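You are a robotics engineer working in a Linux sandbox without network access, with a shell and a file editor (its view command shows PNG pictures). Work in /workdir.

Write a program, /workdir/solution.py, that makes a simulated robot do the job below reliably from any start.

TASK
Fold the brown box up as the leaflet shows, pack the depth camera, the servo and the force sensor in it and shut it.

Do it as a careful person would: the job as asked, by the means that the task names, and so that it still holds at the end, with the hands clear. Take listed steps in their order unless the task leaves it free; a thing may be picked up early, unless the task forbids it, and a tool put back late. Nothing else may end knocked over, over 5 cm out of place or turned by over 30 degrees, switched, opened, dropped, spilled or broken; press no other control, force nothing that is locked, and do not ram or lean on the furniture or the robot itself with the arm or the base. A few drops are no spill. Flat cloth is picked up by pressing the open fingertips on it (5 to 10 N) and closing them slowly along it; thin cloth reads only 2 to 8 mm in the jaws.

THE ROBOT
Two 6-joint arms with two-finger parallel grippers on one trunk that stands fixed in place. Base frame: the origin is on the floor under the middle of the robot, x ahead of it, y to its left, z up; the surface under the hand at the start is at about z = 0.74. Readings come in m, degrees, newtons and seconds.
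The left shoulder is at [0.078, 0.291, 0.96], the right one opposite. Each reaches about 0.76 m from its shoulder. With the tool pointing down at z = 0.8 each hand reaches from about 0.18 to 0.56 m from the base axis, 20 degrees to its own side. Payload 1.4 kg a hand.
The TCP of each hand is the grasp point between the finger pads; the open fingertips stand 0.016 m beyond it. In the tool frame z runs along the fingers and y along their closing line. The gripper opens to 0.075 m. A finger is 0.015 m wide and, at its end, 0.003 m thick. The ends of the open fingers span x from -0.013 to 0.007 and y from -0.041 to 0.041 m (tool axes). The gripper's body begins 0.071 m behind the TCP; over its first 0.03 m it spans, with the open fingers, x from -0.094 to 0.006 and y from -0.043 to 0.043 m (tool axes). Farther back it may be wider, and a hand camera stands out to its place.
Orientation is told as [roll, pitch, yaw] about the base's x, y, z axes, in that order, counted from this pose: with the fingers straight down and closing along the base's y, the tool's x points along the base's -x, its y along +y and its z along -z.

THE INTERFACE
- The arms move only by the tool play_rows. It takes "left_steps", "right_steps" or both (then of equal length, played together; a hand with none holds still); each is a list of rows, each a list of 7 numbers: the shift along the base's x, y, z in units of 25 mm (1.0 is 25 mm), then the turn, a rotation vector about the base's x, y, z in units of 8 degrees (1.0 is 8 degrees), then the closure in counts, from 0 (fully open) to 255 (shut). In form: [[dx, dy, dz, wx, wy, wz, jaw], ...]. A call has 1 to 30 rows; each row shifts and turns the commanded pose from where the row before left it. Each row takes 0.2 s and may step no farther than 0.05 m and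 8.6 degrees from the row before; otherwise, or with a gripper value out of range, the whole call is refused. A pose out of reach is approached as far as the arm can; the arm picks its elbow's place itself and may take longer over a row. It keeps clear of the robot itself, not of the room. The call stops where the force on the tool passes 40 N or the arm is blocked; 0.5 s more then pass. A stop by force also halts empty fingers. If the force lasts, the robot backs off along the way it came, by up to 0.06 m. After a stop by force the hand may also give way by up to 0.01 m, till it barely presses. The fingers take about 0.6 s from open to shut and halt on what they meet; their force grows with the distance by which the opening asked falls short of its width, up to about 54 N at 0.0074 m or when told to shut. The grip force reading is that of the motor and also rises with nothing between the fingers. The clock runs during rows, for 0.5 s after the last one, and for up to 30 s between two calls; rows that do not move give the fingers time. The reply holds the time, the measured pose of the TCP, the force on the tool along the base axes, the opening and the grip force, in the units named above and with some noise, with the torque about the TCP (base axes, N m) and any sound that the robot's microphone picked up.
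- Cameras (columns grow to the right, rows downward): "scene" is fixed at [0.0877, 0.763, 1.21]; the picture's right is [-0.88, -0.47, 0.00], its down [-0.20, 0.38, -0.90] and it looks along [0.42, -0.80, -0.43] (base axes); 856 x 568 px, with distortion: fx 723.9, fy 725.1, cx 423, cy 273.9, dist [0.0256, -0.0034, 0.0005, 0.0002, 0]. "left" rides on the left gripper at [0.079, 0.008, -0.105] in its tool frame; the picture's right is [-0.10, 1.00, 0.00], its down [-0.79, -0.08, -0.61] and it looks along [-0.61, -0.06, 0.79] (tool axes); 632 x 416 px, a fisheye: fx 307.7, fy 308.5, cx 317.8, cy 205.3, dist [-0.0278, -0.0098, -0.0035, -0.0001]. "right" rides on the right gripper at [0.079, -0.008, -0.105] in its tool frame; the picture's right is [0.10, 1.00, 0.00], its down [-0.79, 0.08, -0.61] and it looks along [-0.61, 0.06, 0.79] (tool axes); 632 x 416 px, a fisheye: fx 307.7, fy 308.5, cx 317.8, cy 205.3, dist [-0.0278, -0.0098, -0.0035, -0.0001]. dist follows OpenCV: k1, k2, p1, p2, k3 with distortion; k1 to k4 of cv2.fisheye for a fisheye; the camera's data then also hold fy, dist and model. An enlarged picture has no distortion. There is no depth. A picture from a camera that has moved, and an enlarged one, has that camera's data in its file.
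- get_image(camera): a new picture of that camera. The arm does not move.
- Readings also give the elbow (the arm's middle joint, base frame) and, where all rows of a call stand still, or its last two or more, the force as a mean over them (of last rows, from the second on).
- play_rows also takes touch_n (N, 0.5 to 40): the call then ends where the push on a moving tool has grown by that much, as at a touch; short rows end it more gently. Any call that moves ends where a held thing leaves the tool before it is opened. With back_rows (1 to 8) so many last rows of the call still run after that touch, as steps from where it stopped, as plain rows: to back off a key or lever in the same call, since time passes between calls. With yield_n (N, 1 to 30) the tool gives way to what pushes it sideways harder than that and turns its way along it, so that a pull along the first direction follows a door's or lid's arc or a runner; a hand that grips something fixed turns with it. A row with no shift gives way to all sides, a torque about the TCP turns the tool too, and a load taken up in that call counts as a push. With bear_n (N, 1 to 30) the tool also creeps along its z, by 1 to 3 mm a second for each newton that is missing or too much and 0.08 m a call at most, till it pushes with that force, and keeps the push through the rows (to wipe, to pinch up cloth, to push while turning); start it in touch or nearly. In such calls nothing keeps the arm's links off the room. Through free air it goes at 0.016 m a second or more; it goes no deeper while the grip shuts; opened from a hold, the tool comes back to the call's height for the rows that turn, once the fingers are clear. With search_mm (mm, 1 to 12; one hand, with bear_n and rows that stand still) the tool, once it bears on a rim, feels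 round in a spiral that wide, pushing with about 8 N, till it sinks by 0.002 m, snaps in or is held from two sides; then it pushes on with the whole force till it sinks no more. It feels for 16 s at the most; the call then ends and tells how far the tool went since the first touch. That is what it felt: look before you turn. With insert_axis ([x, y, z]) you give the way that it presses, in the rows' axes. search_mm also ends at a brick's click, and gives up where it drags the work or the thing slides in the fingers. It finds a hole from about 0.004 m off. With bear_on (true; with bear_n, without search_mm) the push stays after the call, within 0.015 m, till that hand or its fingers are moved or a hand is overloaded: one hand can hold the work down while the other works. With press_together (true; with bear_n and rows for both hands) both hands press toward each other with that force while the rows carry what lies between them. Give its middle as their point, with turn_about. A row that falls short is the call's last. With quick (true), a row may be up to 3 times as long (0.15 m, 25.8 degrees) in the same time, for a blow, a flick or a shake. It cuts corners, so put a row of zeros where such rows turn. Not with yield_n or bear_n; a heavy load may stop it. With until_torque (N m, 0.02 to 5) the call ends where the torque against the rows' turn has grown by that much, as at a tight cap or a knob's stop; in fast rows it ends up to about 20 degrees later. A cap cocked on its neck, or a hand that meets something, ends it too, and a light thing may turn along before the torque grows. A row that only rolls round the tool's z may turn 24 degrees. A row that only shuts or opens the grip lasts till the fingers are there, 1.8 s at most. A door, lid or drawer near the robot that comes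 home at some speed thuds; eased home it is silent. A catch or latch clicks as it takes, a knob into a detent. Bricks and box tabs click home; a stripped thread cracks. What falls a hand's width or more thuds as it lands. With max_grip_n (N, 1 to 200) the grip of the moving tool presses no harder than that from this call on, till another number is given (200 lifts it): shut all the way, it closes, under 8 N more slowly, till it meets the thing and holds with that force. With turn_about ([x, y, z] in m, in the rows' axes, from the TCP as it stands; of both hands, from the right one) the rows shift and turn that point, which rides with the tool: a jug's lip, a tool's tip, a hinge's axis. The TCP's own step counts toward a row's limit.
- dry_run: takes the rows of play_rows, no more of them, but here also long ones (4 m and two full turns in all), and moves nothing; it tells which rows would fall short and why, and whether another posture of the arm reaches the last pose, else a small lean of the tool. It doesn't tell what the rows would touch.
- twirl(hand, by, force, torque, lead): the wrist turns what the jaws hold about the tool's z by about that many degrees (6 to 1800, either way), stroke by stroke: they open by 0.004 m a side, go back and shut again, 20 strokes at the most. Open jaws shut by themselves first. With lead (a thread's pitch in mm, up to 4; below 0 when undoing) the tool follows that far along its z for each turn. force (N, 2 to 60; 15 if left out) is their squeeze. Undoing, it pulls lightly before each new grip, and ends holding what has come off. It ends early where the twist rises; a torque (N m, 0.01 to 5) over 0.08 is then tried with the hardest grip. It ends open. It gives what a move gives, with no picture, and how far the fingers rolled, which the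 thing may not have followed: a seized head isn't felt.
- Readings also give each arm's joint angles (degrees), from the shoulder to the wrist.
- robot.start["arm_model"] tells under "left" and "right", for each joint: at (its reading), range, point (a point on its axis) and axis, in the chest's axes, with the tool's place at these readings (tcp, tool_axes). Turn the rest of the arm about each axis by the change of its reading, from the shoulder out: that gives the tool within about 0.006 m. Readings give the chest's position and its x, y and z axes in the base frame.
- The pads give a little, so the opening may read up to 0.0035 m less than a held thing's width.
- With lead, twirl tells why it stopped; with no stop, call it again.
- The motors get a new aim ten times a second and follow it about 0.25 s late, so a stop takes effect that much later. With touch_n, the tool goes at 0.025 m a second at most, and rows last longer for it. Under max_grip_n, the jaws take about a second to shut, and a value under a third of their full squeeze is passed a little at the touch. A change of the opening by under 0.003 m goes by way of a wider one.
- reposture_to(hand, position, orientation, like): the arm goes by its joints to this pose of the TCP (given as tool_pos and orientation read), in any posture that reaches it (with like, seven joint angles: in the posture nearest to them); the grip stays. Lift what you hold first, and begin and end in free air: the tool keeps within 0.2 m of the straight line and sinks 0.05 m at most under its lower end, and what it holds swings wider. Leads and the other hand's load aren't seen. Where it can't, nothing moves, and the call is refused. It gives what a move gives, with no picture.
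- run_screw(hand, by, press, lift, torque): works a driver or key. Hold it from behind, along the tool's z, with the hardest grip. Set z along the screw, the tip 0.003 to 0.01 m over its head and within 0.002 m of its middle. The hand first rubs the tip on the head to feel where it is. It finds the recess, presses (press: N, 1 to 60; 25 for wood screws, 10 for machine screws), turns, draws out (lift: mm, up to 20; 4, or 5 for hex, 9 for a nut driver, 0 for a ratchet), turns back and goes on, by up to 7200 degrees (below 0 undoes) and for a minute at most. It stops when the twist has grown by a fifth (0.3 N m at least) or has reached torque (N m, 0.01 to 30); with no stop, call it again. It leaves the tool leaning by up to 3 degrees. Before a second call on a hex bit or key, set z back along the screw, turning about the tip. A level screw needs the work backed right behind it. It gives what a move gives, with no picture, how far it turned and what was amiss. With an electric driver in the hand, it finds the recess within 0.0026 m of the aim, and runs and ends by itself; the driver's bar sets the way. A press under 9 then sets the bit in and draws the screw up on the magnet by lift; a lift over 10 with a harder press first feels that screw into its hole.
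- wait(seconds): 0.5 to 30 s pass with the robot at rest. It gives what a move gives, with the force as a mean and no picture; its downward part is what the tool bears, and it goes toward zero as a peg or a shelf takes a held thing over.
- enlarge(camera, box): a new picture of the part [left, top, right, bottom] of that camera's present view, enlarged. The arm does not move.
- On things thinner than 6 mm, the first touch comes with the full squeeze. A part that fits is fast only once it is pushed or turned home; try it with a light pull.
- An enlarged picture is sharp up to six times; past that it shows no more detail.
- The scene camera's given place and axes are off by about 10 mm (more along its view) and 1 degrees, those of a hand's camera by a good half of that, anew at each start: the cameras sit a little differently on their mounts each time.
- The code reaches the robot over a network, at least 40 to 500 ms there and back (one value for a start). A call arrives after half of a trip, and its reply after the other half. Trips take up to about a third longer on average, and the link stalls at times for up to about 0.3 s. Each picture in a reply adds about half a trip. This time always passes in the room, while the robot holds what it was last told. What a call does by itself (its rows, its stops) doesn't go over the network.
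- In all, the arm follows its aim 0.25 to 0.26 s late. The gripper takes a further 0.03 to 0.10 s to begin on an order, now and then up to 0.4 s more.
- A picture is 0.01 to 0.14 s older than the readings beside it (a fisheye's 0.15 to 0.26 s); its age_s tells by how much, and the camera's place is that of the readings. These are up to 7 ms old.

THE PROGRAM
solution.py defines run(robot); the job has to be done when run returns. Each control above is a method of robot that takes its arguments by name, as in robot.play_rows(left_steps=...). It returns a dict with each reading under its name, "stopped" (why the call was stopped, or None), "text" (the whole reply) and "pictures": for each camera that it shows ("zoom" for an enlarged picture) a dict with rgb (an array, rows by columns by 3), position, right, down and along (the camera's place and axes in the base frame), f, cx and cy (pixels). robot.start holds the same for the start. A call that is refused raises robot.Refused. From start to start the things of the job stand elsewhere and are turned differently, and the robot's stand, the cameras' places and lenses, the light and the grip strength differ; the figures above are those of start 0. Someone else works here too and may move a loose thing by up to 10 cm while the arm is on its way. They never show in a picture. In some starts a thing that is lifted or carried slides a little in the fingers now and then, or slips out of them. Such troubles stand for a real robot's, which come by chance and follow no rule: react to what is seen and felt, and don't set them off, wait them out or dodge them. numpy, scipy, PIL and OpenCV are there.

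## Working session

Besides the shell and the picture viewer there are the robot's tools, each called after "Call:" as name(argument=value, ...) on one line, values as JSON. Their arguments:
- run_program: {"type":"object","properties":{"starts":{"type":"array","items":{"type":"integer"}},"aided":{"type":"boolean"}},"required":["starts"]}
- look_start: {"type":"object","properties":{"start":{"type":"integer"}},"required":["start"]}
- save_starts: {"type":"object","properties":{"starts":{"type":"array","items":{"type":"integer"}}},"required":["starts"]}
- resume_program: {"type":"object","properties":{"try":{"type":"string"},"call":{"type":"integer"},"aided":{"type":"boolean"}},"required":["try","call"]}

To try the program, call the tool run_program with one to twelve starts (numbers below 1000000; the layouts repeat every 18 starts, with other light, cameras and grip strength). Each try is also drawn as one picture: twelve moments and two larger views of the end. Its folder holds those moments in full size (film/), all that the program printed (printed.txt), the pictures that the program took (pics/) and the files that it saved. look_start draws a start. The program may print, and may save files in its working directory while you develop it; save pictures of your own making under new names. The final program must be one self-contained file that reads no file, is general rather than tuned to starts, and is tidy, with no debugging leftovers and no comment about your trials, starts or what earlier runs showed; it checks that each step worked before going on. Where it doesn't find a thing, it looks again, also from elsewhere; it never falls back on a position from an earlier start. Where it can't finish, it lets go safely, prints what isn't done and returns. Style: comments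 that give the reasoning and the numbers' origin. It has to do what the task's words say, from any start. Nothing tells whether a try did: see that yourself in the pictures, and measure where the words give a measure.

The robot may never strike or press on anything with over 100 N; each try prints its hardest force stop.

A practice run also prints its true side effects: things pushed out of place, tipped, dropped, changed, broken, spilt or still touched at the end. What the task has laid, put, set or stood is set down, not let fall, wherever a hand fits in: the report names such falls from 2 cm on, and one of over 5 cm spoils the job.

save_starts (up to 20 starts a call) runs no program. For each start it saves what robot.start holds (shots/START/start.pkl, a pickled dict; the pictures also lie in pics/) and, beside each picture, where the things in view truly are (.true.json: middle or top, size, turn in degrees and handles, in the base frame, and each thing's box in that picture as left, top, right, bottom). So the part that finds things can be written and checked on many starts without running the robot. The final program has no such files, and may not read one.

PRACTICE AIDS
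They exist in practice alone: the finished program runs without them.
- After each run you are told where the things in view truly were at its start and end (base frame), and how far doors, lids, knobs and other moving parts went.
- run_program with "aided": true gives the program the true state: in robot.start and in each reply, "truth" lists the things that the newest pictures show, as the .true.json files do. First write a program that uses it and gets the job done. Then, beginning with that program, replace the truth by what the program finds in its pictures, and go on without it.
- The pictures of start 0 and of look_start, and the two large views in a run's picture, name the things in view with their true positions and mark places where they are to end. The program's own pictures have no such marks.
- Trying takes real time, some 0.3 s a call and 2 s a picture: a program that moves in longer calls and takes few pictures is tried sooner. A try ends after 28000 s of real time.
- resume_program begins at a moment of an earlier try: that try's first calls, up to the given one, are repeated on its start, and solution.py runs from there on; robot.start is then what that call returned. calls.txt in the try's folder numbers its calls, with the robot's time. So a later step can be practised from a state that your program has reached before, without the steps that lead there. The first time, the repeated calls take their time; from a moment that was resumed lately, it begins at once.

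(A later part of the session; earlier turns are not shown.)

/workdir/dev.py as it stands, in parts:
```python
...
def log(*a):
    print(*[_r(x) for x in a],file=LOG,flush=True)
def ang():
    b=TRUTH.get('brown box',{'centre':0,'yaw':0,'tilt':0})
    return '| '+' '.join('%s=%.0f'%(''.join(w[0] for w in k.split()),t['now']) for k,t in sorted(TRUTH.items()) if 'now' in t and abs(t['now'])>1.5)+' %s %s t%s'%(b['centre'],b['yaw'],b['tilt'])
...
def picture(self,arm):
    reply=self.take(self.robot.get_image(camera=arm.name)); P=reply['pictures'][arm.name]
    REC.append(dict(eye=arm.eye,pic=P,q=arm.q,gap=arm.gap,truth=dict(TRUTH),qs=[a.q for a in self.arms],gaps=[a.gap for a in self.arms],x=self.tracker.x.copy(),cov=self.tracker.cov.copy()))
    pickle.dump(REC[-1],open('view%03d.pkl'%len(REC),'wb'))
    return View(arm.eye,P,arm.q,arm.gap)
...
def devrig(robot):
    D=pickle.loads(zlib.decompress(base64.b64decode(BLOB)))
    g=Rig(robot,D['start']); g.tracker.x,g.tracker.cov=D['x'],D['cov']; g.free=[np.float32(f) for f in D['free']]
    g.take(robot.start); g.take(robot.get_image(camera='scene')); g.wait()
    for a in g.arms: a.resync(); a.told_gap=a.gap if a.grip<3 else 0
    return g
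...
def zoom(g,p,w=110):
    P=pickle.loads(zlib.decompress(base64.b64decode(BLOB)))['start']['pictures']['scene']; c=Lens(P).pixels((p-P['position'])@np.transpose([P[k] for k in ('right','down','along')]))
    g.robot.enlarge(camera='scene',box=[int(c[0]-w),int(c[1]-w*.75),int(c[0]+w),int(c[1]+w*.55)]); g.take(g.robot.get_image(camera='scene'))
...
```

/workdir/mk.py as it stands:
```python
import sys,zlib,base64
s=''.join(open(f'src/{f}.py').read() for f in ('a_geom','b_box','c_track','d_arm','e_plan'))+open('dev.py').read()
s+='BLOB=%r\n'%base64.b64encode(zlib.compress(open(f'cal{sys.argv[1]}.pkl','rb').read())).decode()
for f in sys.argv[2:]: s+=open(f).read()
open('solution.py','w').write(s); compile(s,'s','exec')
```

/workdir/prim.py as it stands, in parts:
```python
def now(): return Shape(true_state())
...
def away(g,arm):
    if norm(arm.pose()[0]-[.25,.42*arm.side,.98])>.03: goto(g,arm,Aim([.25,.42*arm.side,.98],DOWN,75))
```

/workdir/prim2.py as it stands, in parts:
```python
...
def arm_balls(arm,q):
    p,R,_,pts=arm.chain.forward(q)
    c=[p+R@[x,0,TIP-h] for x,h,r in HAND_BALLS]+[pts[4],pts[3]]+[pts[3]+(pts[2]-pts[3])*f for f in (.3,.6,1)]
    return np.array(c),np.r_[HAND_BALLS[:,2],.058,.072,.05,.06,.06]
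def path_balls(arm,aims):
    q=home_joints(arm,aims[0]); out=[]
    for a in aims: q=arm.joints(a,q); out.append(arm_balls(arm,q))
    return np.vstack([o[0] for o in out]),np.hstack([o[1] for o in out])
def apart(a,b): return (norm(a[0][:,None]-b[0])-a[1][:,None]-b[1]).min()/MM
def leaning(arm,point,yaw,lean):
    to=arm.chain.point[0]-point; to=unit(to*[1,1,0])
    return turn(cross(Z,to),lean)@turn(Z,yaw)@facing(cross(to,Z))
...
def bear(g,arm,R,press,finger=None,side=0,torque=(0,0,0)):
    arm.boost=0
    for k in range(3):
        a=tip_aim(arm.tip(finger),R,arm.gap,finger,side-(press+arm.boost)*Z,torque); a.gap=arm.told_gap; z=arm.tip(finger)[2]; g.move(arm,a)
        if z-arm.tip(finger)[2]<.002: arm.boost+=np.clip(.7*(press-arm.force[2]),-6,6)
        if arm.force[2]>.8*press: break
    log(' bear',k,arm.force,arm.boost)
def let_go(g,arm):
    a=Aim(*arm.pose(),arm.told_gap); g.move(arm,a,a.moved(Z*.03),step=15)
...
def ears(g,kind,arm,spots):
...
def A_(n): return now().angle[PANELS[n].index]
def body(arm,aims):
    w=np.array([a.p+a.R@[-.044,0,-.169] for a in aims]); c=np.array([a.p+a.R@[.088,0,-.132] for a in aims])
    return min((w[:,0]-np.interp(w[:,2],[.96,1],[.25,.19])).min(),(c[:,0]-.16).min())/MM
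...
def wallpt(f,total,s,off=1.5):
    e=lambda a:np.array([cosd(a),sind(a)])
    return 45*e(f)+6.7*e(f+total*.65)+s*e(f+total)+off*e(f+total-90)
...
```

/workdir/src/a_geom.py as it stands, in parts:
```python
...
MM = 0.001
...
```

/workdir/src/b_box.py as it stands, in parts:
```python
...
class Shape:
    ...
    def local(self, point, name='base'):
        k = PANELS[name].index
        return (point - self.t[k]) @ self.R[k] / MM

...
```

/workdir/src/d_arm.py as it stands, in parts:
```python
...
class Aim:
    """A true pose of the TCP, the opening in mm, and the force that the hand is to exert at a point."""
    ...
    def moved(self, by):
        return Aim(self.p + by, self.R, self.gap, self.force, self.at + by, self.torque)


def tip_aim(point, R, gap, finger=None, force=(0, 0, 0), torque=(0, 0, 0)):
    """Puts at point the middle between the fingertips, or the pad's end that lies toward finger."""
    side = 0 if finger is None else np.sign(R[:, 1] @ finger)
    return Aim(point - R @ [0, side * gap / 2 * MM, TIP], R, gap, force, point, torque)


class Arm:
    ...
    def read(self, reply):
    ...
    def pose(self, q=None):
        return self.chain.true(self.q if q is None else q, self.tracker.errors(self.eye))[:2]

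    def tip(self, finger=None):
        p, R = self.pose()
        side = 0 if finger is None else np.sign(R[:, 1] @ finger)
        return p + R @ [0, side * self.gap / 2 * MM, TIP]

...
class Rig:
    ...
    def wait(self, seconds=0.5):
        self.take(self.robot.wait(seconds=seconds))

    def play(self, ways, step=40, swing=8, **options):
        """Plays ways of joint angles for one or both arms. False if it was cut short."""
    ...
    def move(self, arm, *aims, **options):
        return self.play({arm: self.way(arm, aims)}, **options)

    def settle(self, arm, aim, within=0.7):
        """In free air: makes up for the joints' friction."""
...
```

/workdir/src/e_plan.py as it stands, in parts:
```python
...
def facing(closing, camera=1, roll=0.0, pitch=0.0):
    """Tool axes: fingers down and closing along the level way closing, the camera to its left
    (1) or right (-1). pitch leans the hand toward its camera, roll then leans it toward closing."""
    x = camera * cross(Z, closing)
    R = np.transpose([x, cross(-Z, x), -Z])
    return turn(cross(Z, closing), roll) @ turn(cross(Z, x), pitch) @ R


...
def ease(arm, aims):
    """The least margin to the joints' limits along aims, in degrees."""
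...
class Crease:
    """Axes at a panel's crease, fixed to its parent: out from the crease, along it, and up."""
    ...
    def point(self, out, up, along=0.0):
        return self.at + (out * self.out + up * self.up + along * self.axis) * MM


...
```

View /workdir/runs/031_start6/pics/300_zoom.png

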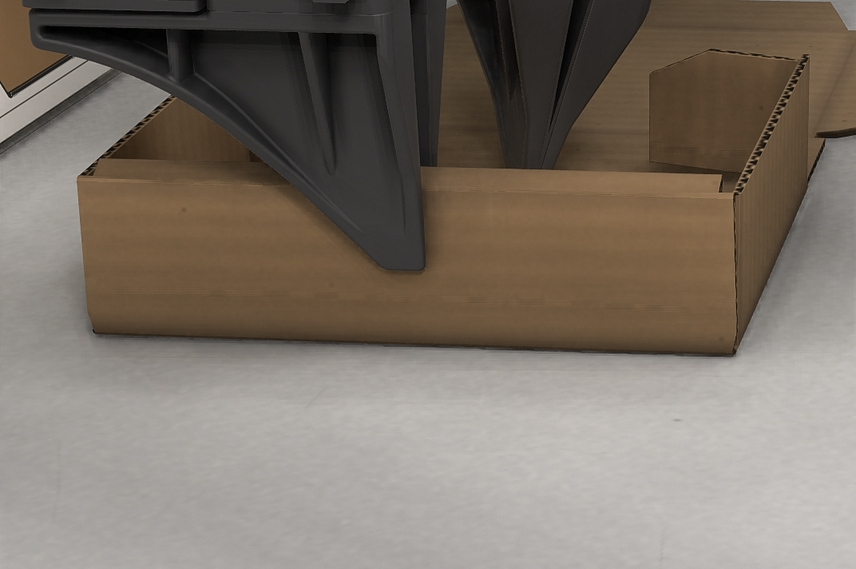

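```bash
cd /workdir; cat > e12.py <<'E'
def press_home(g,arm,pincher):
    S=now(); busy=arm_balls(pincher,pincher.q); opts=[]
    for u in (78,65,-65,-78):
        p=S.point('inner',[u,-120.8,1.5])+Z*.0015
        for yaw in (0,30,-30,60,-60,90,-90):
            for lean in (10,18,25):
                a=tip_aim(p,leaning(arm,p,yaw,lean),0,force=-30*Z); e=ease(arm,[a])
                if e<0: continue
                ap=apart(path_balls(arm,[a,a.moved(Z*.02)]),busy)
                opts.append((min(e,12)-lean*.2+min(ap-12,0)+min(body(arm,[a]),0),e,ap,u,yaw,lean,a))
    best=max(opts,key=lambda o:o[0]); log('HOME',best[:-1]); a=best[-1]; free=Aim(a.p,a.R,0)
    b=Aim(*arm.pose(),0); up=b.moved(Z*.07)
    g.move(arm,b,up,step=15); g.move(arm,free.moved(Z*.02-Y*.04),free.moved(Z*.012),step=15); g.settle(arm,free.moved(Z*.012),1); log(ang())
    g.play({pincher:[(pincher.told_q,9)]},max_grip_n=18); log(pincher.gap,pincher.grip,ang())
    g.move(arm,free.moved(-Z*2*MM),step=5); log(arm.force,ang())
    for f in (15,28):
        bear(g,arm,a.R,f); log(now().local(arm.tip()),pincher.gap,pincher.grip,ang())
    g.play({pincher:[(pincher.told_q,0)]},max_grip_n=30); log(pincher.gap,pincher.grip,ang())
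    zoom(g,p); let_go(g,arm)
    a=Aim(*pincher.pose(),35); g.move(pincher,a); g.wait(2); log(ang())
def run(robot):
    g=devrig(robot); L,R=g.arms; R.told_gap=0
    try: press_home(g,R,L)
    except Exception as e: log('EXC',repr(e))
    a=Aim(*R.pose(),0); g.move(R,a.moved(np.array([-.02,-.08,.03])))
    away(g,R); away(g,L); zoom(g,now().t[0],130); log(ang())
E
python3 mk.py 6 prim.py prim2.py e12.py
```

```text
(no output)
```

Call:
resume_program(try="031_start6", call=242, aided=true)

```text
start 6: the program ran to its end; ended at 539 s after 7 calls; force stops 0; side effects: none; picture: runs/032_start6/film.png
truly, at the start (base frame, m): brown box middle [0.382, -0.057, 0.741], turned -156.0 degrees; depth camera middle [0.273, -0.378, 0.75], turned -25.0 degrees; brown box inside top [0.382, -0.059, 0.743], turned -156.0 degrees; servo middle [0.338, 0.31, 0.75], turned -15.0 degrees; force sensor middle [0.208, 0.145, 0.749], turned -21.0 degrees; brown box right back ear middle [0.316, -0.188, 0.741], turned to 0.0 degrees (shut 90.0, open 0.0); brown box right lid wing middle [0.362, -0.265, 0.741], turned to 0.0 degrees (shut 90.0, open 0.0); brown box back wall middle [0.42, -0.141, 0.741], turned to -0.0 degrees (shut 90.0, open 0.0); brown box right side middle [0.278, -0.105, 0.741], turned to 0.0 degrees (shut 90.0, open 0.0); brown box lid middle [0.455, -0.22, 0.741], turned to -0.0 degrees (shut 90.0, open 0.0); brown box inner wall middle [0.323, 0.073, 0.741], turned to 0.0 degrees (shut 90.0, open 0.0); brown box lid flap middle [0.489, -0.295, 0.741], turned to 0.0 degrees (shut 90.0, open 0.0); brown box wall top middle [0.333, 0.05, 0.741], turned to -0.0 degrees (shut 90.0, open 0.0); brown box front wall middle [0.344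, 0.026, 0.741], turned to -0.0 degrees (shut 90.0, open 0.0); brown box right front ear middle [0.239, -0.019, 0.741], turned to -0.0 degrees (shut 90.0, open 0.0); brown box left back ear middle [0.523, -0.094, 0.741], turned to 0.0 degrees (shut 90.0, open 0.0)
truly, at the end (base frame, m): brown box middle [0.415, 0.018, 0.742], turned -174.0 degrees; depth camera middle [0.273, -0.378, 0.75], turned -25.0 degrees; brown box inside top [0.415, 0.016, 0.743], turned -174.0 degrees; servo middle [0.338, 0.31, 0.75], turned -15.0 degrees; force sensor middle [0.208, 0.145, 0.749], turned -21.0 degrees; brown box right lid wing middle [0.33, -0.173, 0.742], turned to 0.3 degrees (shut 90.0, open 0.0); brown box lid flap middle [0.442, -0.241, 0.742], turned to 1.1 degrees (shut 90.0, open 0.0); brown box wall top middle [0.405, 0.114, 0.781], turned to 28.3 degrees (shut 90.0, open 0.0); brown box inner wall middle [0.407, 0.095, 0.794], turned to 71.1 degrees (shut 90.0, open 0.0); brown box lid middle [0.433, -0.159, 0.742], turned to 0.0 degrees (shut 90.0, open 0.0); brown box right front ear middle [0.342, 0.078, 0.767], turned to 86.3 degrees (shut 90.0, open 0.0); brown box front wall middle [0.406, 0.1, 0.76], turned to 53.0 degrees (shut 90.0, open 0.0); brown box right back ear middle [0.353, -0.059, 0.767], turned to 79.4 degrees (shut 90.0, open 0.0); brown box left front ear middle [0.472, 0.093, 0.766], turned to 84.5 degrees (shut 90.0, open 0.0)
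truly, parts that move: brown box right back ear turns from 90 (shut) to 0 (open) degrees: 0 at the start, 0 to 79.5 on the way, 79.4 at the end; brown box right lid wing turns from 90 (shut) to 0 (open) degrees: 0 at the start, 0 to 0.3 on the way, 0.3 at the end; brown box back wall turns from 90 (shut) to 0 (open) degrees: -0 at the start, -0.5 to 0.1 on the way, -0.5 at the end; brown box right side turns from 90 (shut) to 0 (open) degrees: 0 at the start, 0 to 87.6 on the way, 87.6 at the end; brown box lid turns from 90 (shut) to 0 (open) degrees: -0 at the start, -0.1 to -0 on the way, 0 at the end; brown box inner wall turns from 90 (shut) to 0 (open) degrees: 0 at the start, 0 to 120 on the way, 71.1 at the end; brown box lid flap turns from 90 (shut) to 0 (open) degrees: 0 at the start, 0 to 1.1 on the way, 1.1 at the end; brown box wall top turns from 90 (shut) to 0 (open) degrees: -0 at the start, -0 to 54.8 on the way, 28.3 at the end
```

```bash
cd /workdir; ./lg 032 40 230; ls runs/032_start6/pics
```

```text
032_start6/log.txt
EXC TypeError("unsupported operand type(s) for -: 'NoneType' and 'float'")
| fw=53 iw=71 lbe=76 lfe=84 ls=88 rbe=79 rfe=86 rs=88 wt=28 [0.415, 0.018, 0.742] -174.0 t0
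297_scene.json
297_scene.png
302_zoom.json
302_zoom.png
303_scene.json
303_scene.png
```

```bash
cd /workdir; sed -i 's/force=-30\*Z); e=ease(arm,\[a\])/force=-30*Z); e=ease(arm,[a,a.moved(Z*.02)])/; s/log(.EXC.,repr(e))/import traceback; log("EXC",traceback.format_exc()[-600:]); return/' e12.py; python3 mk.py 6 prim.py prim2.py e12.py; cat fake.py
```

```text
# kinematic dry test of solution.py: no physics, only catches crashes / unreachable poses.  fake.py START [run dir with viewNNN.pkl for truth]
import sys,pickle,json,glob,runpy,os,numpy as np
from scipy.spatial.transform import Rotation as Rot
s=sys.argv[1]; st=pickle.load(open(f'shots/{s}/start.pkl','rb')); T=[]
for f in glob.glob(f'shots/{s}/pics/*.true.json'): t=json.load(open(f)); T+=t if isinstance(t,list) else t['things']
if len(sys.argv)>2: T=list(pickle.load(open(sys.argv[2] if sys.argv[2].endswith('pkl') else sorted(glob.glob(f'runs/{sys.argv[2]}*/view*.pkl'))[-1],'rb'))['truth'].values())
if len(sys.argv)>3:
    b=[t for t in T if t["name"]=="brown box"][0]; b["centre"][:2]=map(float,sys.argv[3:5]); b["yaw"]=float(sys.argv[5])
os.makedirs('/tmp/fk',exist_ok=True); os.chdir('/tmp/fk'); M=runpy.run_path('/workdir/solution.py')
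class R:
    Refused=ValueError
    def __init__(s): s.start=dict(st,truth=T); s.r=dict(s.start,text=''); del s.r['pictures']; s.K={n:M['Chain'](st['arm_model'][n],st['chest position']) for n in('left','right')}
    def wait(s,seconds): s.r['clock']+=seconds+.3; return s.r
    def get_image(s,camera): return dict(pictures=st['pictures'],truth=T,text='',stopped=None)
    def dry_run(s,**k): return dict(text='')
    def enlarge(s,**k): pass
    def play_rows(s,**k):
        for n in s.K:
            for r in k.get(n+'_steps',[]):
                r=np.array(r); assert np.linalg.norm(r[:3])<=2 and np.linalg.norm(r[3:6])<=1.075 and 0<=r[6]<=255,r
                p=s.r[n+'_tool_pos']+r[:3]*.025; O=Rot.from_rotvec(r[3:6]*8,degrees=True)*Rot.from_euler('xyz',s.r[n+'_orientation'],degrees=True)
                q=s.K[n].solve(p,O.as_matrix()@M['DOWN'],np.radians(s.r[n+'_joint angles'])[[0,1,3,4,5,6]])
                if s.K[n].margin(q)<0: print('LIMIT',n,None if q is None else np.degrees(q).round())
                s.r.update({n+'_tool_pos':p,n+'_orientation':O.as_euler('xyz',degrees=True),n+'_finger_gap':.075*(1-r[6]/255)})
                if q is not None: s.r[n+'_joint angles']=np.insert(np.degrees(q),2,0)
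        s.r['clock']+=.8+.2*len(k.get('left_steps') or k['right_steps']); return s.r
r=R(); M['run'](r); print('ok',r.r['clock'])
```

Call:
resume_program(try="031_start6", call=242, aided=true)

```text
start 6: the program ran to its end; ended at 563 s after 24 calls; force stops 0; side effects: none; picture: runs/033_start6/film.png
truly, at the start (base frame, m): brown box middle [0.382, -0.057, 0.741], turned -156.0 degrees; depth camera middle [0.273, -0.378, 0.75], turned -25.0 degrees; brown box inside top [0.382, -0.059, 0.743], turned -156.0 degrees; servo middle [0.338, 0.31, 0.75], turned -15.0 degrees; force sensor middle [0.208, 0.145, 0.749], turned -21.0 degrees; brown box right back ear middle [0.316, -0.188, 0.741], turned to 0.0 degrees (shut 90.0, open 0.0); brown box right lid wing middle [0.362, -0.265, 0.741], turned to 0.0 degrees (shut 90.0, open 0.0); brown box back wall middle [0.42, -0.141, 0.741], turned to -0.0 degrees (shut 90.0, open 0.0); brown box right side middle [0.278, -0.105, 0.741], turned to 0.0 degrees (shut 90.0, open 0.0); brown box lid middle [0.455, -0.22, 0.741], turned to -0.0 degrees (shut 90.0, open 0.0); brown box inner wall middle [0.323, 0.073, 0.741], turned to 0.0 degrees (shut 90.0, open 0.0); brown box lid flap middle [0.489, -0.295, 0.741], turned to 0.0 degrees (shut 90.0, open 0.0); brown box wall top middle [0.333, 0.05, 0.741], turned to -0.0 degrees (shut 90.0, open 0.0); brown box front wall middle [0.344, 0.026, 0.741], turned to -0.0 degrees (shut 90.0, open 0.0); brown box right front ear middle [0.239, -0.019, 0.741], turned to -0.0 degrees (shut 90.0, open 0.0); brown box left back ear middle [0.523, -0.094, 0.741], turned to 0.0 degrees (shut 90.0, open 0.0)
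truly, at the end (base frame, m): brown box middle [0.415, 0.011, 0.741], turned -176.0 degrees; depth camera middle [0.273, -0.378, 0.75], turned -25.0 degrees; brown box inside top [0.415, 0.009, 0.743], turned -176.0 degrees; servo middle [0.338, 0.31, 0.75], turned -15.0 degrees; force sensor middle [0.208, 0.145, 0.749], turned -21.0 degrees; brown box lid flap middle [0.435, -0.248, 0.742], turned to 0.3 degrees (shut 90.0, open 0.0); brown box right lid wing middle [0.325, -0.177, 0.742], turned to 0.3 degrees (shut 90.0, open 0.0); brown box lid middle [0.429, -0.167, 0.742], turned to -0.3 degrees (shut 90.0, open 0.0); brown box wall top middle [0.408, 0.107, 0.781], turned to 33.6 degrees (shut 90.0, open 0.0); brown box inner wall middle [0.41, 0.087, 0.792], turned to 71.7 degrees (shut 90.0, open 0.0); brown box right front ear middle [0.344, 0.074, 0.767], turned to 86.3 degrees (shut 90.0, open 0.0); brown box front wall middle [0.409, 0.094, 0.76], turned to 53.1 degrees (shut 90.0, open 0.0); brown box right back ear middle [0.351, -0.064, 0.767], turned to 79.3 degrees (shut 90.0, open 0.0)
truly, parts that move: brown box right back ear turns from 90 (shut) to 0 (open) degrees: 0 at the start, 0 to 79.5 on the way, 79.3 at the end; brown box right lid wing turns from 90 (shut) to 0 (open) degrees: 0 at the start, 0 to 0.3 on the way, 0.3 at the end; brown box back wall turns from 90 (shut) to 0 (open) degrees: -0 at the start, -1.3 to 0.1 on the way, 0 at the end; brown box right side turns from 90 (shut) to 0 (open) degrees: 0 at the start, 0 to 88 on the way, 87.7 at the end; brown box lid turns from 90 (shut) to 0 (open) degrees: -0 at the start, -0.4 to -0 on the way, -0.3 at the end; brown box inner wall turns from 90 (shut) to 0 (open) degrees: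 0 at the start, 0 to 120.1 on the way, 71.7 at the end; brown box lid flap turns from 90 (shut) to 0 (open) degrees: 0 at the start, 0 to 0.3 on the way, 0.3 at the end; brown box wall top turns from 90 (shut) to 0 (open) degrees: -0 at the start, -0 to 61.9 on the way, 33.6 at the end
```

```bash
cd /workdir; ./lg 033 40 230; ls runs/033_start6/pics
```

```text
033_start6/log.txt
HOME [-6.0, 33.1, -1.0, 78, -90, 25]
| fw=90 iw=120 lbe=76 ls=88 rbe=79 rfe=90 rs=88 wt=54 [0.405, 0.016, 0.742] -174.0 t1
10.8 10.3 | fw=90 iw=120 lbe=76 ls=88 rbe=79 rfe=90 rs=88 wt=54 [0.405, 0.016, 0.742] -174.0 t1
[-0.6, -2.0, 3.4] | fw=90 iw=120 lbe=76 ls=88 rbe=79 rfe=90 rs=88 wt=54 [0.405, 0.016, 0.742] -174.0 t1
 bear 0 [-2.8, -2.0, 13.9] 0
[79.0, -60.0, 47.9] 10.2 8.5 | fw=90 iw=120 lbe=76 ls=88 rbe=79 rfe=90 rs=88 wt=55 [0.405, 0.016, 0.743] -174.0 t1
 bear 0 [-1.4, 1.3, 23.2] 0
[81.3, -54.9, 41.6] 10.3 8.5 | fw=90 iw=119 lbe=76 ls=88 rbe=79 rfe=90 rs=88 wt=56 [0.405, 0.016, 0.744] -174.0 t2
8.4 37.3 | fw=90 iw=119 lbe=76 ls=88 rbe=79 rfe=90 rs=88 wt=61 [0.405, 0.016, 0.747] -174.0 t4
| fw=85 iw=93 lbe=76 ls=88 rbe=79 rfe=89 rs=88 wt=43 [0.405, 0.024, 0.741] -174.0 t0
| fw=53 iw=72 lbe=76 ls=88 rbe=79 rfe=86 rs=88 wt=34 [0.415, 0.011, 0.741] -176.0 t0
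298_scene.json
298_scene.png
312_zoom.json
312_zoom.png
313_scene.json
313_scene.png
320_zoom.json
320_zoom.png
321_scene.json
321_scene.png
```

View /workdir/runs/033_start6/pics/312_zoom.png

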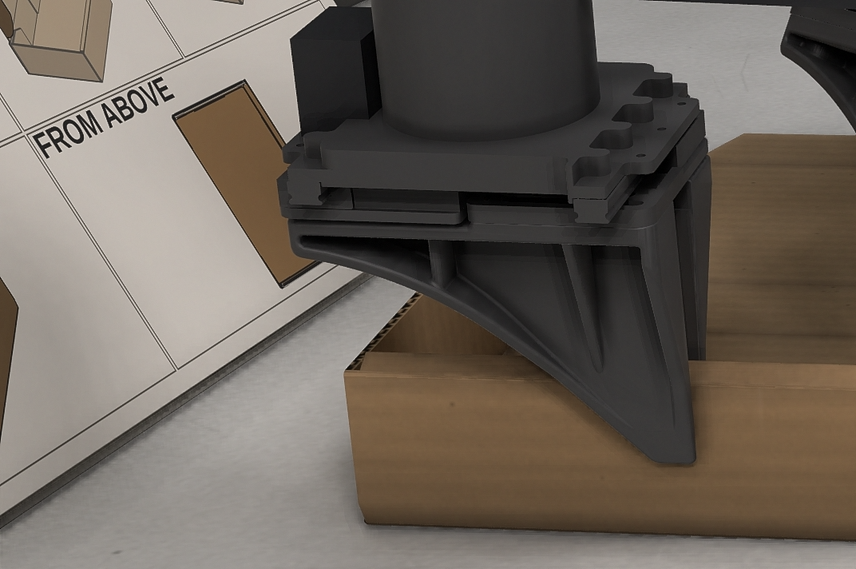

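```bash
cd /workdir
cat >> dev.py <<'E'
def guarded(f):
    def run(robot):
        g=devrig(robot)
        try: f(g,*g.arms)
        except Exception:
            import traceback; log('EXC',traceback.format_exc()[-600:])
    return run
E
cat > e13.py <<'E'
def roll_over(g,arm):
    S=now(); C=Crease(S,'front'); F=np.array([C.out,Z]); t0=A_('top')+A_('inner'); cam=1
    def outer(out,up,lean,f,gap): return tip_aim(C.point(out,up),facing(C.out,cam,lean),gap,C.out,-Z*f)
    def inner(out,up,lean,gap,fo=0,fz=0): return tip_aim(C.point(out,up),facing(C.out,cam,lean),gap,-C.out,C.out*fo-Z*fz)
    p=wallpt(C.angle,t0,30,14)
    P=lambda rows:[inner(*wallpt(f,t,30,3),*r) for f,t,*r in rows]
    D=[inner(p[0],p[1]+35,27,45),inner(*p,27,45)]; D1=P(((65,30,22,45,-1),(80,45,10,45,-1),(82,62,0,45,0,2)))
    tip=lambda:F@(arm.tip(-C.out)-C.at)/MM
    def st(a,f): log(' ',(F@(a.at-C.at)/MM).round(),(F@(arm.tip(f*C.out)-C.at)/MM).round(),arm.gap,arm.grip,F@arm.force,ang())
    g.move(arm,D[0]); g.settle(arm,D[0],2); g.move(arm,D[1],step=10,max_grip_n=200)
    g.move(arm,*D1,step=3,swing=3); st(D1[-1],-1)
    for k in range(10):
        o,z=tip()
        if z<31: break
        a=inner(o,z-4,0,45,1.5,5); g.move(arm,a,step=1.5); st(a,-1)
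    for a in P(((88,145,0,32,2,2),))+[outer(1.5,15,0,0,18)]: g.move(arm,a,step=2) or g.move(arm,a,step=2); st(a,-1)
    g.play({arm:[(arm.told_q,0)]},max_grip_n=12); st(a,1)
    g.play({arm:[(arm.told_q,0)]},max_grip_n=25); st(a,1)
    zoom(g,C.at)
    a=Aim(*arm.pose(),35); g.move(arm,a); g.move(arm,a.moved(Z*.07),step=15); g.wait(); g.picture(arm); log(ang())
    let_go(g,g.arms[1-arm.eye])
@guarded
def run(g,L,R):
    roll_over(g,L); away(g,R); away(g,L); zoom(g,now().t[0],130); log(ang())
E
python3 mk.py 6 prim.py prim2.py e13.py
```

```text
(no output)
```

Call:
resume_program(try="029_start6", call=223, aided=true)

```text
start 6: the program ran to its end; ended at 552 s after 32 calls; force stops 0; side effects: none; picture: runs/034_start6/film.png
truly, at the start (base frame, m): brown box middle [0.382, -0.057, 0.741], turned -156.0 degrees; depth camera middle [0.273, -0.378, 0.75], turned -25.0 degrees; brown box inside top [0.382, -0.059, 0.743], turned -156.0 degrees; servo middle [0.338, 0.31, 0.75], turned -15.0 degrees; force sensor middle [0.208, 0.145, 0.749], turned -21.0 degrees; brown box right back ear middle [0.316, -0.188, 0.741], turned to 0.0 degrees (shut 90.0, open 0.0); brown box right lid wing middle [0.362, -0.265, 0.741], turned to 0.0 degrees (shut 90.0, open 0.0); brown box back wall middle [0.42, -0.141, 0.741], turned to -0.0 degrees (shut 90.0, open 0.0); brown box right side middle [0.278, -0.105, 0.741], turned to 0.0 degrees (shut 90.0, open 0.0); brown box lid middle [0.455, -0.22, 0.741], turned to -0.0 degrees (shut 90.0, open 0.0); brown box inner wall middle [0.323, 0.073, 0.741], turned to 0.0 degrees (shut 90.0, open 0.0); brown box lid flap middle [0.489, -0.295, 0.741], turned to 0.0 degrees (shut 90.0, open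 0.0); brown box wall top middle [0.333, 0.05, 0.741], turned to -0.0 degrees (shut 90.0, open 0.0); brown box front wall middle [0.344, 0.026, 0.741], turned to -0.0 degrees (shut 90.0, open 0.0); brown box right front ear middle [0.239, -0.019, 0.741], turned to -0.0 degrees (shut 90.0, open 0.0); brown box left back ear middle [0.523, -0.094, 0.741], turned to 0.0 degrees (shut 90.0, open 0.0)
truly, at the end (base frame, m): brown box middle [0.399, -0.021, 0.742], turned -176.0 degrees; depth camera middle [0.273, -0.378, 0.75], turned -25.0 degrees; brown box inside top [0.4, -0.022, 0.743], turned -176.0 degrees; servo middle [0.338, 0.31, 0.75], turned -15.0 degrees; force sensor middle [0.208, 0.145, 0.749], turned -21.0 degrees; brown box lid flap middle [0.418, -0.28, 0.742], turned to 0.3 degrees (shut 90.0, open 0.0); brown box right lid wing middle [0.309, -0.209, 0.742], turned to 0.2 degrees (shut 90.0, open 0.0); brown box lid middle [0.412, -0.198, 0.741], turned to 0.0 degrees (shut 90.0, open 0.0); brown box inner wall middle [0.392, 0.083, 0.805], turned to 7.7 degrees (shut 90.0, open 0.0); brown box right back ear middle [0.333, -0.096, 0.768], turned to 79.4 degrees (shut 90.0, open 0.0); brown box wall top middle [0.392, 0.076, 0.781], turned to 14.1 degrees (shut 90.0, open 0.0); brown box right front ear middle [0.327, 0.042, 0.769], turned to 86.2 degrees (shut 90.0, open 0.0); brown box front wall middle [0.394, 0.062, 0.76], turned to 53.5 degrees (shut 90.0, open 0.0); brown box back wall middle [0.406, -0.112, 0.742], turned to -0.0 degrees (shut 90.0, open 0.0); brown box left lid wing middle [0.516, -0.194, 0.742], turned to 0.5 degrees (shut 90.0, open 0.0)
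truly, parts that move: brown box right back ear turns from 90 (shut) to 0 (open) degrees: 0 at the start, 0 to 79.5 on the way, 79.4 at the end; brown box right lid wing turns from 90 (shut) to 0 (open) degrees: 0 at the start, 0 to 0.2 on the way, 0.2 at the end; brown box back wall turns from 90 (shut) to 0 (open) degrees: -0 at the start, -0 to 0.3 on the way, -0 at the end; brown box right side turns from 90 (shut) to 0 (open) degrees: 0 at the start, 0 to 82.3 on the way, 78.9 at the end; brown box lid turns from 90 (shut) to 0 (open) degrees: -0 at the start, -0.3 to -0 on the way, 0 at the end; brown box inner wall turns from 90 (shut) to 0 (open) degrees: 0 at the start, 0 to 16.3 on the way, 7.7 at the end; brown box lid flap turns from 90 (shut) to 0 (open) degrees: 0 at the start, 0 to 0.3 on the way, 0.3 at the end; brown box wall top turns from 90 (shut) to 0 (open) degrees: -0 at the start, -0 to 27.7 on the way, 14.1 at the end
```

```bash
cd /workdir; ./lg 034 40 150; ls runs/034_start6/pics
```

```text
034_start6/log.txt
  [-20.0, 70.0] [-17.0, 71.0] 45.7 0.0 [5.0, 2.0] | fw=91 iw=12 lbe=76 lfe=92 ls=83 rbe=80 rfe=92 rs=82 wt=24 [0.405, 0.017, 0.741] -174.0 t0
  [-17.0, 67.0] [-6.0, 66.0] 45.7 0.1 [3.1, 2.3] | fw=89 iw=11 lbe=76 lfe=90 ls=83 rbe=80 rfe=90 rs=82 wt=20 [0.405, 0.017, 0.741] -174.0 t0
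  [-6.0, 62.0] [7.0, 58.0] 45.7 0.1 [-3.0, -0.1] | fw=81 iw=9 lbe=76 lfe=88 ls=83 rbe=80 rfe=88 rs=82 wt=17 [0.405, 0.017, 0.741] -174.0 t0
  [7.0, 54.0] [18.0, 51.0] 45.3 0.1 [-2.5, 0.4] | fw=76 iw=10 lbe=76 lfe=87 ls=83 rbe=80 rfe=87 rs=82 wt=18 [0.405, 0.017, 0.741] -174.0 t0
  [18.0, 47.0] [28.0, 46.0] 45.2 0.0 [-1.3, 3.2] | fw=66 iw=14 lbe=76 lfe=85 ls=83 rbe=80 rfe=86 rs=82 wt=24 [0.405, 0.017, 0.741] -174.0 t0
  [28.0, 42.0] [38.0, 42.0] 45.2 0.0 [-1.5, 4.7] | fw=55 iw=16 lbe=76 lfe=84 ls=83 rbe=80 rfe=86 rs=82 wt=28 [0.405, 0.017, 0.741] -174.0 t0
  [38.0, 38.0] [49.0, 36.0] 45.6 0.0 [-2.3, -0.3] | fw=62 iw=9 lbe=76 lfe=84 ls=83 rbe=80 rfe=86 rs=82 wt=17 [0.405, 0.017, 0.741] -174.0 t0
  [49.0, 32.0] [59.0, 31.0] 45.6 0.0 [-1.0, -0.7] | fw=56 iw=8 lbe=76 lfe=84 ls=83 rbe=80 rfe=86 rs=82 wt=16 [0.405, 0.017, 0.741] -174.0 t0
  [-26.0, 23.0] [4.0, 25.0] 32.3 0.0 [9.2, 6.4] | fw=92 iw=9 lbe=76 lfe=106 ls=82 rbe=80 rfe=106 rs=81 wt=18 [0.405, 0.016, 0.741] -174.0 t0
  [2.0, 15.0] [5.0, 21.0] 17.6 0.2 [5.9, 8.3] | fw=93 iw=8 lbe=76 lfe=108 ls=81 rbe=79 rfe=107 rs=81 wt=18 [0.405, 0.016, 0.741] -174.0 t0
  [2.0, 15.0] [6.0, 18.0] 0.0 18.2 [3.8, 5.5] | fw=91 iw=8 lbe=76 lfe=93 ls=81 rbe=79 rfe=93 rs=81 wt=17 [0.405, 0.016, 0.741] -174.0 t0
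  [2.0, 15.0] [6.0, 18.0] 0.0 18.6 [1.1, 3.9] | fw=91 iw=8 lbe=76 lfe=93 ls=81 rbe=79 rfe=93 rs=81 wt=17 [0.405, 0.016, 0.741] -174.0 t0
| fw=82 iw=8 lbe=76 lfe=87 ls=75 rbe=79 rfe=88 rs=79 wt=15 [0.405, 0.015, 0.741] -175.0 t0
| fw=54 iw=8 lbe=76 lfe=84 ls=75 rbe=79 rfe=86 rs=79 wt=14 [0.399, -0.021, 0.742] -176.0 t0
275_left.json
275_left.png
276_scene.json
276_scene.png
298_zoom.json
298_zoom.png
299_scene.json
299_scene.png
303_left.json
303_left.png
307_zoom.json
307_zoom.png
308_scene.json
308_scene.png
```

```bash
cd /workdir; python3 - <<'E'
s=open('e13.py').read()
s=s.replace("wallpt(f,t,30,3),*r","wallpt(f,t,33,3),*r").replace("D1=P(((65,30,22,45,-1),(80,45,10,45,-1),(82,62,0,45,0,2)))","D1=P(((65,25,22,45,-1),(88,30,15,45,-2,1),(91,45,8,45,-3,3),(91,62,5,45,-2,4)))")
a=s.index("    for k in range(10)"); b=s.index("    g.play({arm:[(arm.told_q,0)]},max_grip_n=12)")
s=s[:a]+"    for a in P(((86,75,0,45,0,5),(85,90,0,45,0,5),(85,105,0,45,.5,5),(86,122,0,42,1,4),(88,145,0,32,2,3)))+[outer(1.5,15,0,0,18)]: g.move(arm,a,step=1.5) or g.move(arm,a,step=2); st(a,-1)\n"+s[b:]
s=s.replace("; away(g,R); away(g,L); zoom(g,now().t[0],130)","")
open('e13.py','w').write(s)
E
python3 mk.py 6 prim.py prim2.py e13.py
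```

```text
(no output)
```

Call:
resume_program(try="029_start6", call=223, aided=true)

```text
start 6: the program ran to its end; ended at 527 s after 25 calls; force stops 0; side effects: none; picture: runs/035_start6/film.png
truly, at the start (base frame, m): brown box middle [0.382, -0.057, 0.741], turned -156.0 degrees; depth camera middle [0.273, -0.378, 0.75], turned -25.0 degrees; brown box inside top [0.382, -0.059, 0.743], turned -156.0 degrees; servo middle [0.338, 0.31, 0.75], turned -15.0 degrees; force sensor middle [0.208, 0.145, 0.749], turned -21.0 degrees; brown box right back ear middle [0.316, -0.188, 0.741], turned to 0.0 degrees (shut 90.0, open 0.0); brown box right lid wing middle [0.362, -0.265, 0.741], turned to 0.0 degrees (shut 90.0, open 0.0); brown box back wall middle [0.42, -0.141, 0.741], turned to -0.0 degrees (shut 90.0, open 0.0); brown box right side middle [0.278, -0.105, 0.741], turned to 0.0 degrees (shut 90.0, open 0.0); brown box lid middle [0.455, -0.22, 0.741], turned to -0.0 degrees (shut 90.0, open 0.0); brown box inner wall middle [0.323, 0.073, 0.741], turned to 0.0 degrees (shut 90.0, open 0.0); brown box lid flap middle [0.489, -0.295, 0.741], turned to 0.0 degrees (shut 90.0, open 0.0); brown box wall top middle [0.333, 0.05, 0.741], turned to -0.0 degrees (shut 90.0, open 0.0); brown box front wall middle [0.344, 0.026, 0.741], turned to -0.0 degrees (shut 90.0, open 0.0); brown box right front ear middle [0.239, -0.019, 0.741], turned to -0.0 degrees (shut 90.0, open 0.0); brown box left back ear middle [0.523, -0.094, 0.741], turned to 0.0 degrees (shut 90.0, open 0.0)
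truly, at the end (base frame, m): brown box middle [0.407, 0.002, 0.741], turned -175.0 degrees; depth camera middle [0.273, -0.378, 0.75], turned -25.0 degrees; brown box inside top [0.408, 0.001, 0.743], turned -175.0 degrees; servo middle [0.338, 0.31, 0.75], turned -15.0 degrees; force sensor middle [0.208, 0.145, 0.749], turned -21.0 degrees; brown box inner wall middle [0.4, 0.079, 0.797], turned to 35.5 degrees (shut 90.0, open 0.0); brown box wall top middle [0.398, 0.098, 0.781], turned to 54.3 degrees (shut 90.0, open 0.0); brown box right back ear middle [0.345, -0.074, 0.767], turned to 79.4 degrees (shut 90.0, open 0.0); brown box back wall middle [0.416, -0.089, 0.742], turned to 0.0 degrees (shut 90.0, open 0.0); brown box front wall middle [0.4, 0.085, 0.759], turned to 52.3 degrees (shut 90.0, open 0.0); brown box left back ear middle [0.483, -0.063, 0.766], turned to 75.8 degrees (shut 90.0, open 0.0); brown box right side middle [0.313, -0.007, 0.764], turned to 82.7 degrees (shut 90.0, open 0.0); brown box left front ear middle [0.466, 0.077, 0.766], turned to 84.4 degrees (shut 90.0, open 0.0); brown box right front ear middle [0.335, 0.063, 0.767], turned to 86.2 degrees (shut 90.0, open 0.0); brown box left side middle [0.5, 0.011, 0.764], turned to 85.3 degrees (shut 90.0, open 0.0); brown box lid middle [0.424, -0.175, 0.742], turned to -0.0 degrees (shut 90.0, open 0.0)
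truly, parts that move: brown box right back ear turns from 90 (shut) to 0 (open) degrees: 0 at the start, 0 to 79.5 on the way, 79.4 at the end; brown box right lid wing turns from 90 (shut) to 0 (open) degrees: 0 at the start, 0 to 0 on the way, 0 at the end; brown box back wall turns from 90 (shut) to 0 (open) degrees: -0 at the start, -0 to 0.1 on the way, 0 at the end; brown box right side turns from 90 (shut) to 0 (open) degrees: 0 at the start, 0 to 90.2 on the way, 82.7 at the end; brown box lid turns from 90 (shut) to 0 (open) degrees: -0 at the start, -0.1 to -0 on the way, -0 at the end; brown box inner wall turns from 90 (shut) to 0 (open) degrees: 0 at the start, 0 to 68 on the way, 35.5 at the end; brown box lid flap turns from 90 (shut) to 0 (open) degrees: 0 at the start, 0 to 0 on the way, 0 at the end; brown box wall top turns from 90 (shut) to 0 (open) degrees: -0 at the start, -0 to 97.6 on the way, 54.3 at the end
```

```bash
cd /workdir; ./lg 035 40 150; ls runs/035_start6/pics | grep zoom.png
```

```text
035_start6/log.txt
  [-33.0, 68.0] [-34.0, 70.0] 45.2 0.2 [5.1, 3.7] | fw=91 iw=20 lbe=76 lfe=95 ls=83 rbe=80 rfe=95 rs=82 wt=37 [0.405, 0.017, 0.741] -174.0 t0
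  [-32.0, 63.0] [-33.0, 65.0] 45.6 0.0 [2.3, 4.5] | fw=91 iw=20 lbe=76 lfe=95 ls=83 rbe=80 rfe=96 rs=82 wt=43 [0.405, 0.017, 0.741] -174.0 t0
  [-34.0, 55.0] [-34.0, 57.0] 45.6 0.7 [0.5, 5.9] | fw=91 iw=20 lbe=76 lfe=97 ls=83 rbe=80 rfe=98 rs=82 wt=52 [0.405, 0.017, 0.741] -174.0 t0
  [-35.0, 45.0] [-35.0, 48.0] 45.5 0.6 [-0.6, 6.8] | fw=90 iw=20 lbe=76 lfe=98 ls=85 rbe=80 rfe=98 rs=85 wt=67 [0.405, 0.017, 0.741] -174.0 t0
  [-34.0, 34.0] [-33.0, 36.0] 42.6 0.2 [3.3, 3.7] | fw=87 iw=20 lbe=76 lfe=91 ls=89 rbe=80 rfe=91 rs=89 wt=89 [0.405, 0.017, 0.741] -174.0 t0
  [-27.0, 20.0] [-27.0, 23.0] 32.1 1.2 [1.1, 6.1] | fw=88 iw=34 lbe=76 lfe=90 ls=90 rbe=80 rfe=90 rs=90 wt=98 [0.405, 0.017, 0.741] -174.0 t0
TEXT stopped in row 5 (left hand): the held thing left the tool; the commanded pose is now the measured one []
TEXT stopped in row 2 (left hand): the held thing left the tool; the commanded pose is now the measured one []
  [2.0, 15.0] [-19.0, 23.0] 21.4 2.0 [0.4, 1.0] | fw=88 iw=60 lbe=76 lfe=90 ls=89 rbe=80 rfe=90 rs=89 wt=92 [0.405, 0.017, 0.741] -174.0 t0
  [2.0, 15.0] [1.0, 23.0] 17.7 10.0 [0.8, 0.3] | fw=89 iw=64 lbe=76 lfe=90 ls=90 rbe=80 rfe=90 rs=90 wt=94 [0.405, 0.017, 0.741] -174.0 t0
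  [2.0, 15.0] [1.0, 23.0] 17.0 22.4 [0.6, 0.7] | fw=90 iw=68 lbe=76 lfe=90 ls=89 rbe=80 rfe=90 rs=89 wt=91 [0.405, 0.017, 0.742] -174.0 t0
| fw=52 iw=36 lbe=76 lfe=84 ls=85 rbe=79 rfe=86 rs=83 wt=54 [0.407, 0.002, 0.741] -175.0 t0
| fw=52 iw=36 lbe=76 lfe=84 ls=85 rbe=79 rfe=86 rs=83 wt=54 [0.407, 0.002, 0.741] -175.0 t0
295_zoom.png
```

```bash
cd /workdir
python3 - <<'E'
s=open('e13.py').read()
s=s.replace("(88,145,0,32,2,3)))+[outer(1.5,15,0,0,18)]","(88,145,0,34,2,3)))+[outer(2.5,7,0,2,27)]")
s=s.replace("g.play({arm:[(arm.told_q,0)]},max_grip_n=12); st(a,1)","a=outer(1.5,7,4,0,0); g.move(arm,a,max_grip_n=25); st(a,1)")
s=s.replace("g.play({arm:[(arm.told_q,0)]},max_grip_n=25); st(a,1)","g.play({arm:[(arm.told_q,0)]},max_grip_n=55); st(a,1); g.wait(2); st(a,1); g.play({arm:[(arm.told_q,11)]}); st(a,1)")
open('e13.py','w').write(s)
E
python3 mk.py 6 prim.py prim2.py e13.py
```

```text
(no output)
```

Call:
resume_program(try="029_start6", call=223, aided=true)

```text
start 6: the program ran to its end; ended at 531 s after 26 calls; force stops 0; side effects: none; picture: runs/036_start6/film.png
truly, at the start (base frame, m): brown box middle [0.382, -0.057, 0.741], turned -156.0 degrees; depth camera middle [0.273, -0.378, 0.75], turned -25.0 degrees; brown box inside top [0.382, -0.059, 0.743], turned -156.0 degrees; servo middle [0.338, 0.31, 0.75], turned -15.0 degrees; force sensor middle [0.208, 0.145, 0.749], turned -21.0 degrees; brown box right back ear middle [0.316, -0.188, 0.741], turned to 0.0 degrees (shut 90.0, open 0.0); brown box right lid wing middle [0.362, -0.265, 0.741], turned to 0.0 degrees (shut 90.0, open 0.0); brown box back wall middle [0.42, -0.141, 0.741], turned to -0.0 degrees (shut 90.0, open 0.0); brown box right side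 middle [0.278, -0.105, 0.741], turned to 0.0 degrees (shut 90.0, open 0.0); brown box lid middle [0.455, -0.22, 0.741], turned to -0.0 degrees (shut 90.0, open 0.0); brown box inner wall middle [0.323, 0.073, 0.741], turned to 0.0 degrees (shut 90.0, open 0.0); brown box lid flap middle [0.489, -0.295, 0.741], turned to 0.0 degrees (shut 90.0, open 0.0); brown box wall top middle [0.333, 0.05, 0.741], turned to -0.0 degrees (shut 90.0, open 0.0); brown box front wall middle [0.344, 0.026, 0.741], turned to -0.0 degrees (shut 90.0, open 0.0); brown box right front ear middle [0.239, -0.019, 0.741], turned to -0.0 degrees (shut 90.0, open 0.0); brown box left back ear middle [0.523, -0.094, 0.741], turned to 0.0 degrees (shut 90.0, open 0.0)
truly, at the end (base frame, m): brown box middle [0.397, -0.002, 0.741], turned -173.0 degrees; depth camera middle [0.273, -0.378, 0.75], turned -25.0 degrees; brown box inside top [0.397, -0.004, 0.743], turned -173.0 degrees; servo middle [0.338, 0.31, 0.75], turned -15.0 degrees; force sensor middle [0.208, 0.145, 0.749], turned -21.0 degrees; brown box right back ear middle [0.336, -0.08, 0.767], turned to 79.4 degrees (shut 90.0, open 0.0); brown box back wall middle [0.407, -0.093, 0.742], turned to 0.0 degrees (shut 90.0, open 0.0); brown box inner wall middle [0.388, 0.071, 0.789], turned to 56.8 degrees (shut 90.0, open 0.0); brown box wall top middle [0.386, 0.093, 0.78], turned to 55.4 degrees (shut 90.0, open 0.0); brown box front wall middle [0.387, 0.081, 0.759], turned to 51.5 degrees (shut 90.0, open 0.0); brown box left front ear middle [0.453, 0.074, 0.766], turned to 84.2 degrees (shut 90.0, open 0.0); brown box right side middle [0.303, -0.013, 0.764], turned to 82.9 degrees (shut 90.0, open 0.0); brown box left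 back ear middle [0.473, -0.066, 0.766], turned to 75.8 degrees (shut 90.0, open 0.0); brown box right front ear middle [0.323, 0.058, 0.767], turned to 85.3 degrees (shut 90.0, open 0.0); brown box lid middle [0.417, -0.179, 0.742], turned to -0.0 degrees (shut 90.0, open 0.0); brown box left side middle [0.489, 0.009, 0.764], turned to 85.1 degrees (shut 90.0, open 0.0)
truly, parts that move: brown box right back ear turns from 90 (shut) to 0 (open) degrees: 0 at the start, 0 to 79.5 on the way, 79.4 at the end; brown box right lid wing turns from 90 (shut) to 0 (open) degrees: 0 at the start, 0 to 0 on the way, 0 at the end; brown box back wall turns from 90 (shut) to 0 (open) degrees: -0 at the start, -0 to 0.2 on the way, 0 at the end; brown box right side turns from 90 (shut) to 0 (open) degrees: 0 at the start, 0 to 90.2 on the way, 82.9 at the end; brown box lid turns from 90 (shut) to 0 (open) degrees: -0 at the start, -0.2 to -0 on the way, -0 at the end; brown box inner wall turns from 90 (shut) to 0 (open) degrees: 0 at the start, 0 to 100.7 on the way, 56.8 at the end; brown box lid flap turns from 90 (shut) to 0 (open) degrees: 0 at the start, 0 to 0 on the way, 0 at the end; brown box wall top turns from 90 (shut) to 0 (open) degrees: -0 at the start, -0 to 97.8 on the way, 55.4 at the end
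```

```bash
cd /workdir; ./lg 036 40 150 | tail -n +7; ls runs/036_start6/pics | grep zoom.png
```

```text
  [-27.0, 20.0] [-27.0, 23.0] 34.7 0.5 [0.9, 5.1] | fw=88 iw=33 lbe=76 lfe=90 ls=90 rbe=80 rfe=90 rs=90 wt=98 [0.405, 0.017, 0.741] -174.0 t0
  [2.0, 7.0] [-22.0, 10.0] 24.8 3.2 [-1.5, 4.6] | fw=89 iw=58 lbe=76 lfe=90 ls=90 rbe=80 rfe=90 rs=90 wt=98 [0.405, 0.017, 0.741] -174.0 t0
  [2.0, 7.0] [4.0, 8.0] 20.8 21.7 [-5.3, 0.1] | fw=89 iw=68 lbe=76 lfe=90 ls=90 rbe=80 rfe=90 rs=90 wt=92 [0.405, 0.017, 0.741] -174.0 t0
  [2.0, 7.0] [3.0, 9.0] 15.8 46.6 [-1.1, 2.1] | fw=89 iw=90 lbe=76 lfe=90 ls=90 rbe=80 rfe=90 rs=90 wt=78 [0.405, 0.017, 0.741] -174.0 t0
  [2.0, 7.0] [2.0, 9.0] 13.1 34.1 [-0.1, 1.7] | fw=89 iw=99 lbe=76 lfe=90 ls=90 rbe=80 rfe=90 rs=90 wt=73 [0.405, 0.017, 0.741] -174.0 t0
  [2.0, 7.0] [2.0, 10.0] 13.0 16.2 [-2.2, 2.6] | fw=89 iw=100 lbe=76 lfe=90 ls=90 rbe=80 rfe=90 rs=90 wt=72 [0.405, 0.017, 0.741] -174.0 t0
| fw=52 iw=57 lbe=76 lfe=84 ls=85 rbe=79 rfe=85 rs=84 wt=56 [0.405, 0.016, 0.741] -174.0 t0
| fw=52 iw=57 lbe=76 lfe=84 ls=85 rbe=79 rfe=85 rs=83 wt=55 [0.397, -0.002, 0.741] -173.0 t0
296_zoom.png
```

```bash
cd /workdir; tail -14 runs/036_start6/calls.txt | tr '\n' ';'; cat > e14.py <<'E'
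@guarded
def run(g,arm,R):
    S=now(); C=Crease(S,'front'); F=np.array([C.out,Z]); cam=1
    def st(a,f): log(' ',(F@(arm.tip(f*C.out)-C.at)/MM).round(),np.degrees(np.arcsin(arm.pose()[1][2,1])),arm.gap,arm.grip,F@arm.force,ang())
    a=tip_aim(C.point(1.5,7),facing(C.out,cam,7),0,C.out); arm.told_gap=0
    g.move(arm,a,max_grip_n=200); st(a,1)
    for k in range(4): g.wait(1); st(a,1)
    g.play({arm:[(arm.told_q,9.5)]}); st(a,1); g.wait(1); st(a,1)
    a=Aim(*arm.pose(),35); g.move(arm,a); g.move(arm,a.moved(Z*.07),step=15); g.wait(); g.picture(arm); log(ang())
E
python3 mk.py 6 prim.py prim2.py e14.py
```

```text
236 510.6 s play_rows;237 514.0 s play_rows;238 517.3 s play_rows;239 518.4 s play_rows;240 519.4 s play_rows;241 522.1 s wait;242 523.6 s play_rows;243 523.9 s enlarge;244 524.3 s get_image;245 526.0 s play_rows;246 527.8 s play_rows;247 529.0 s wait;248 529.3 s get_image;249 531.0 s play_rows;
```

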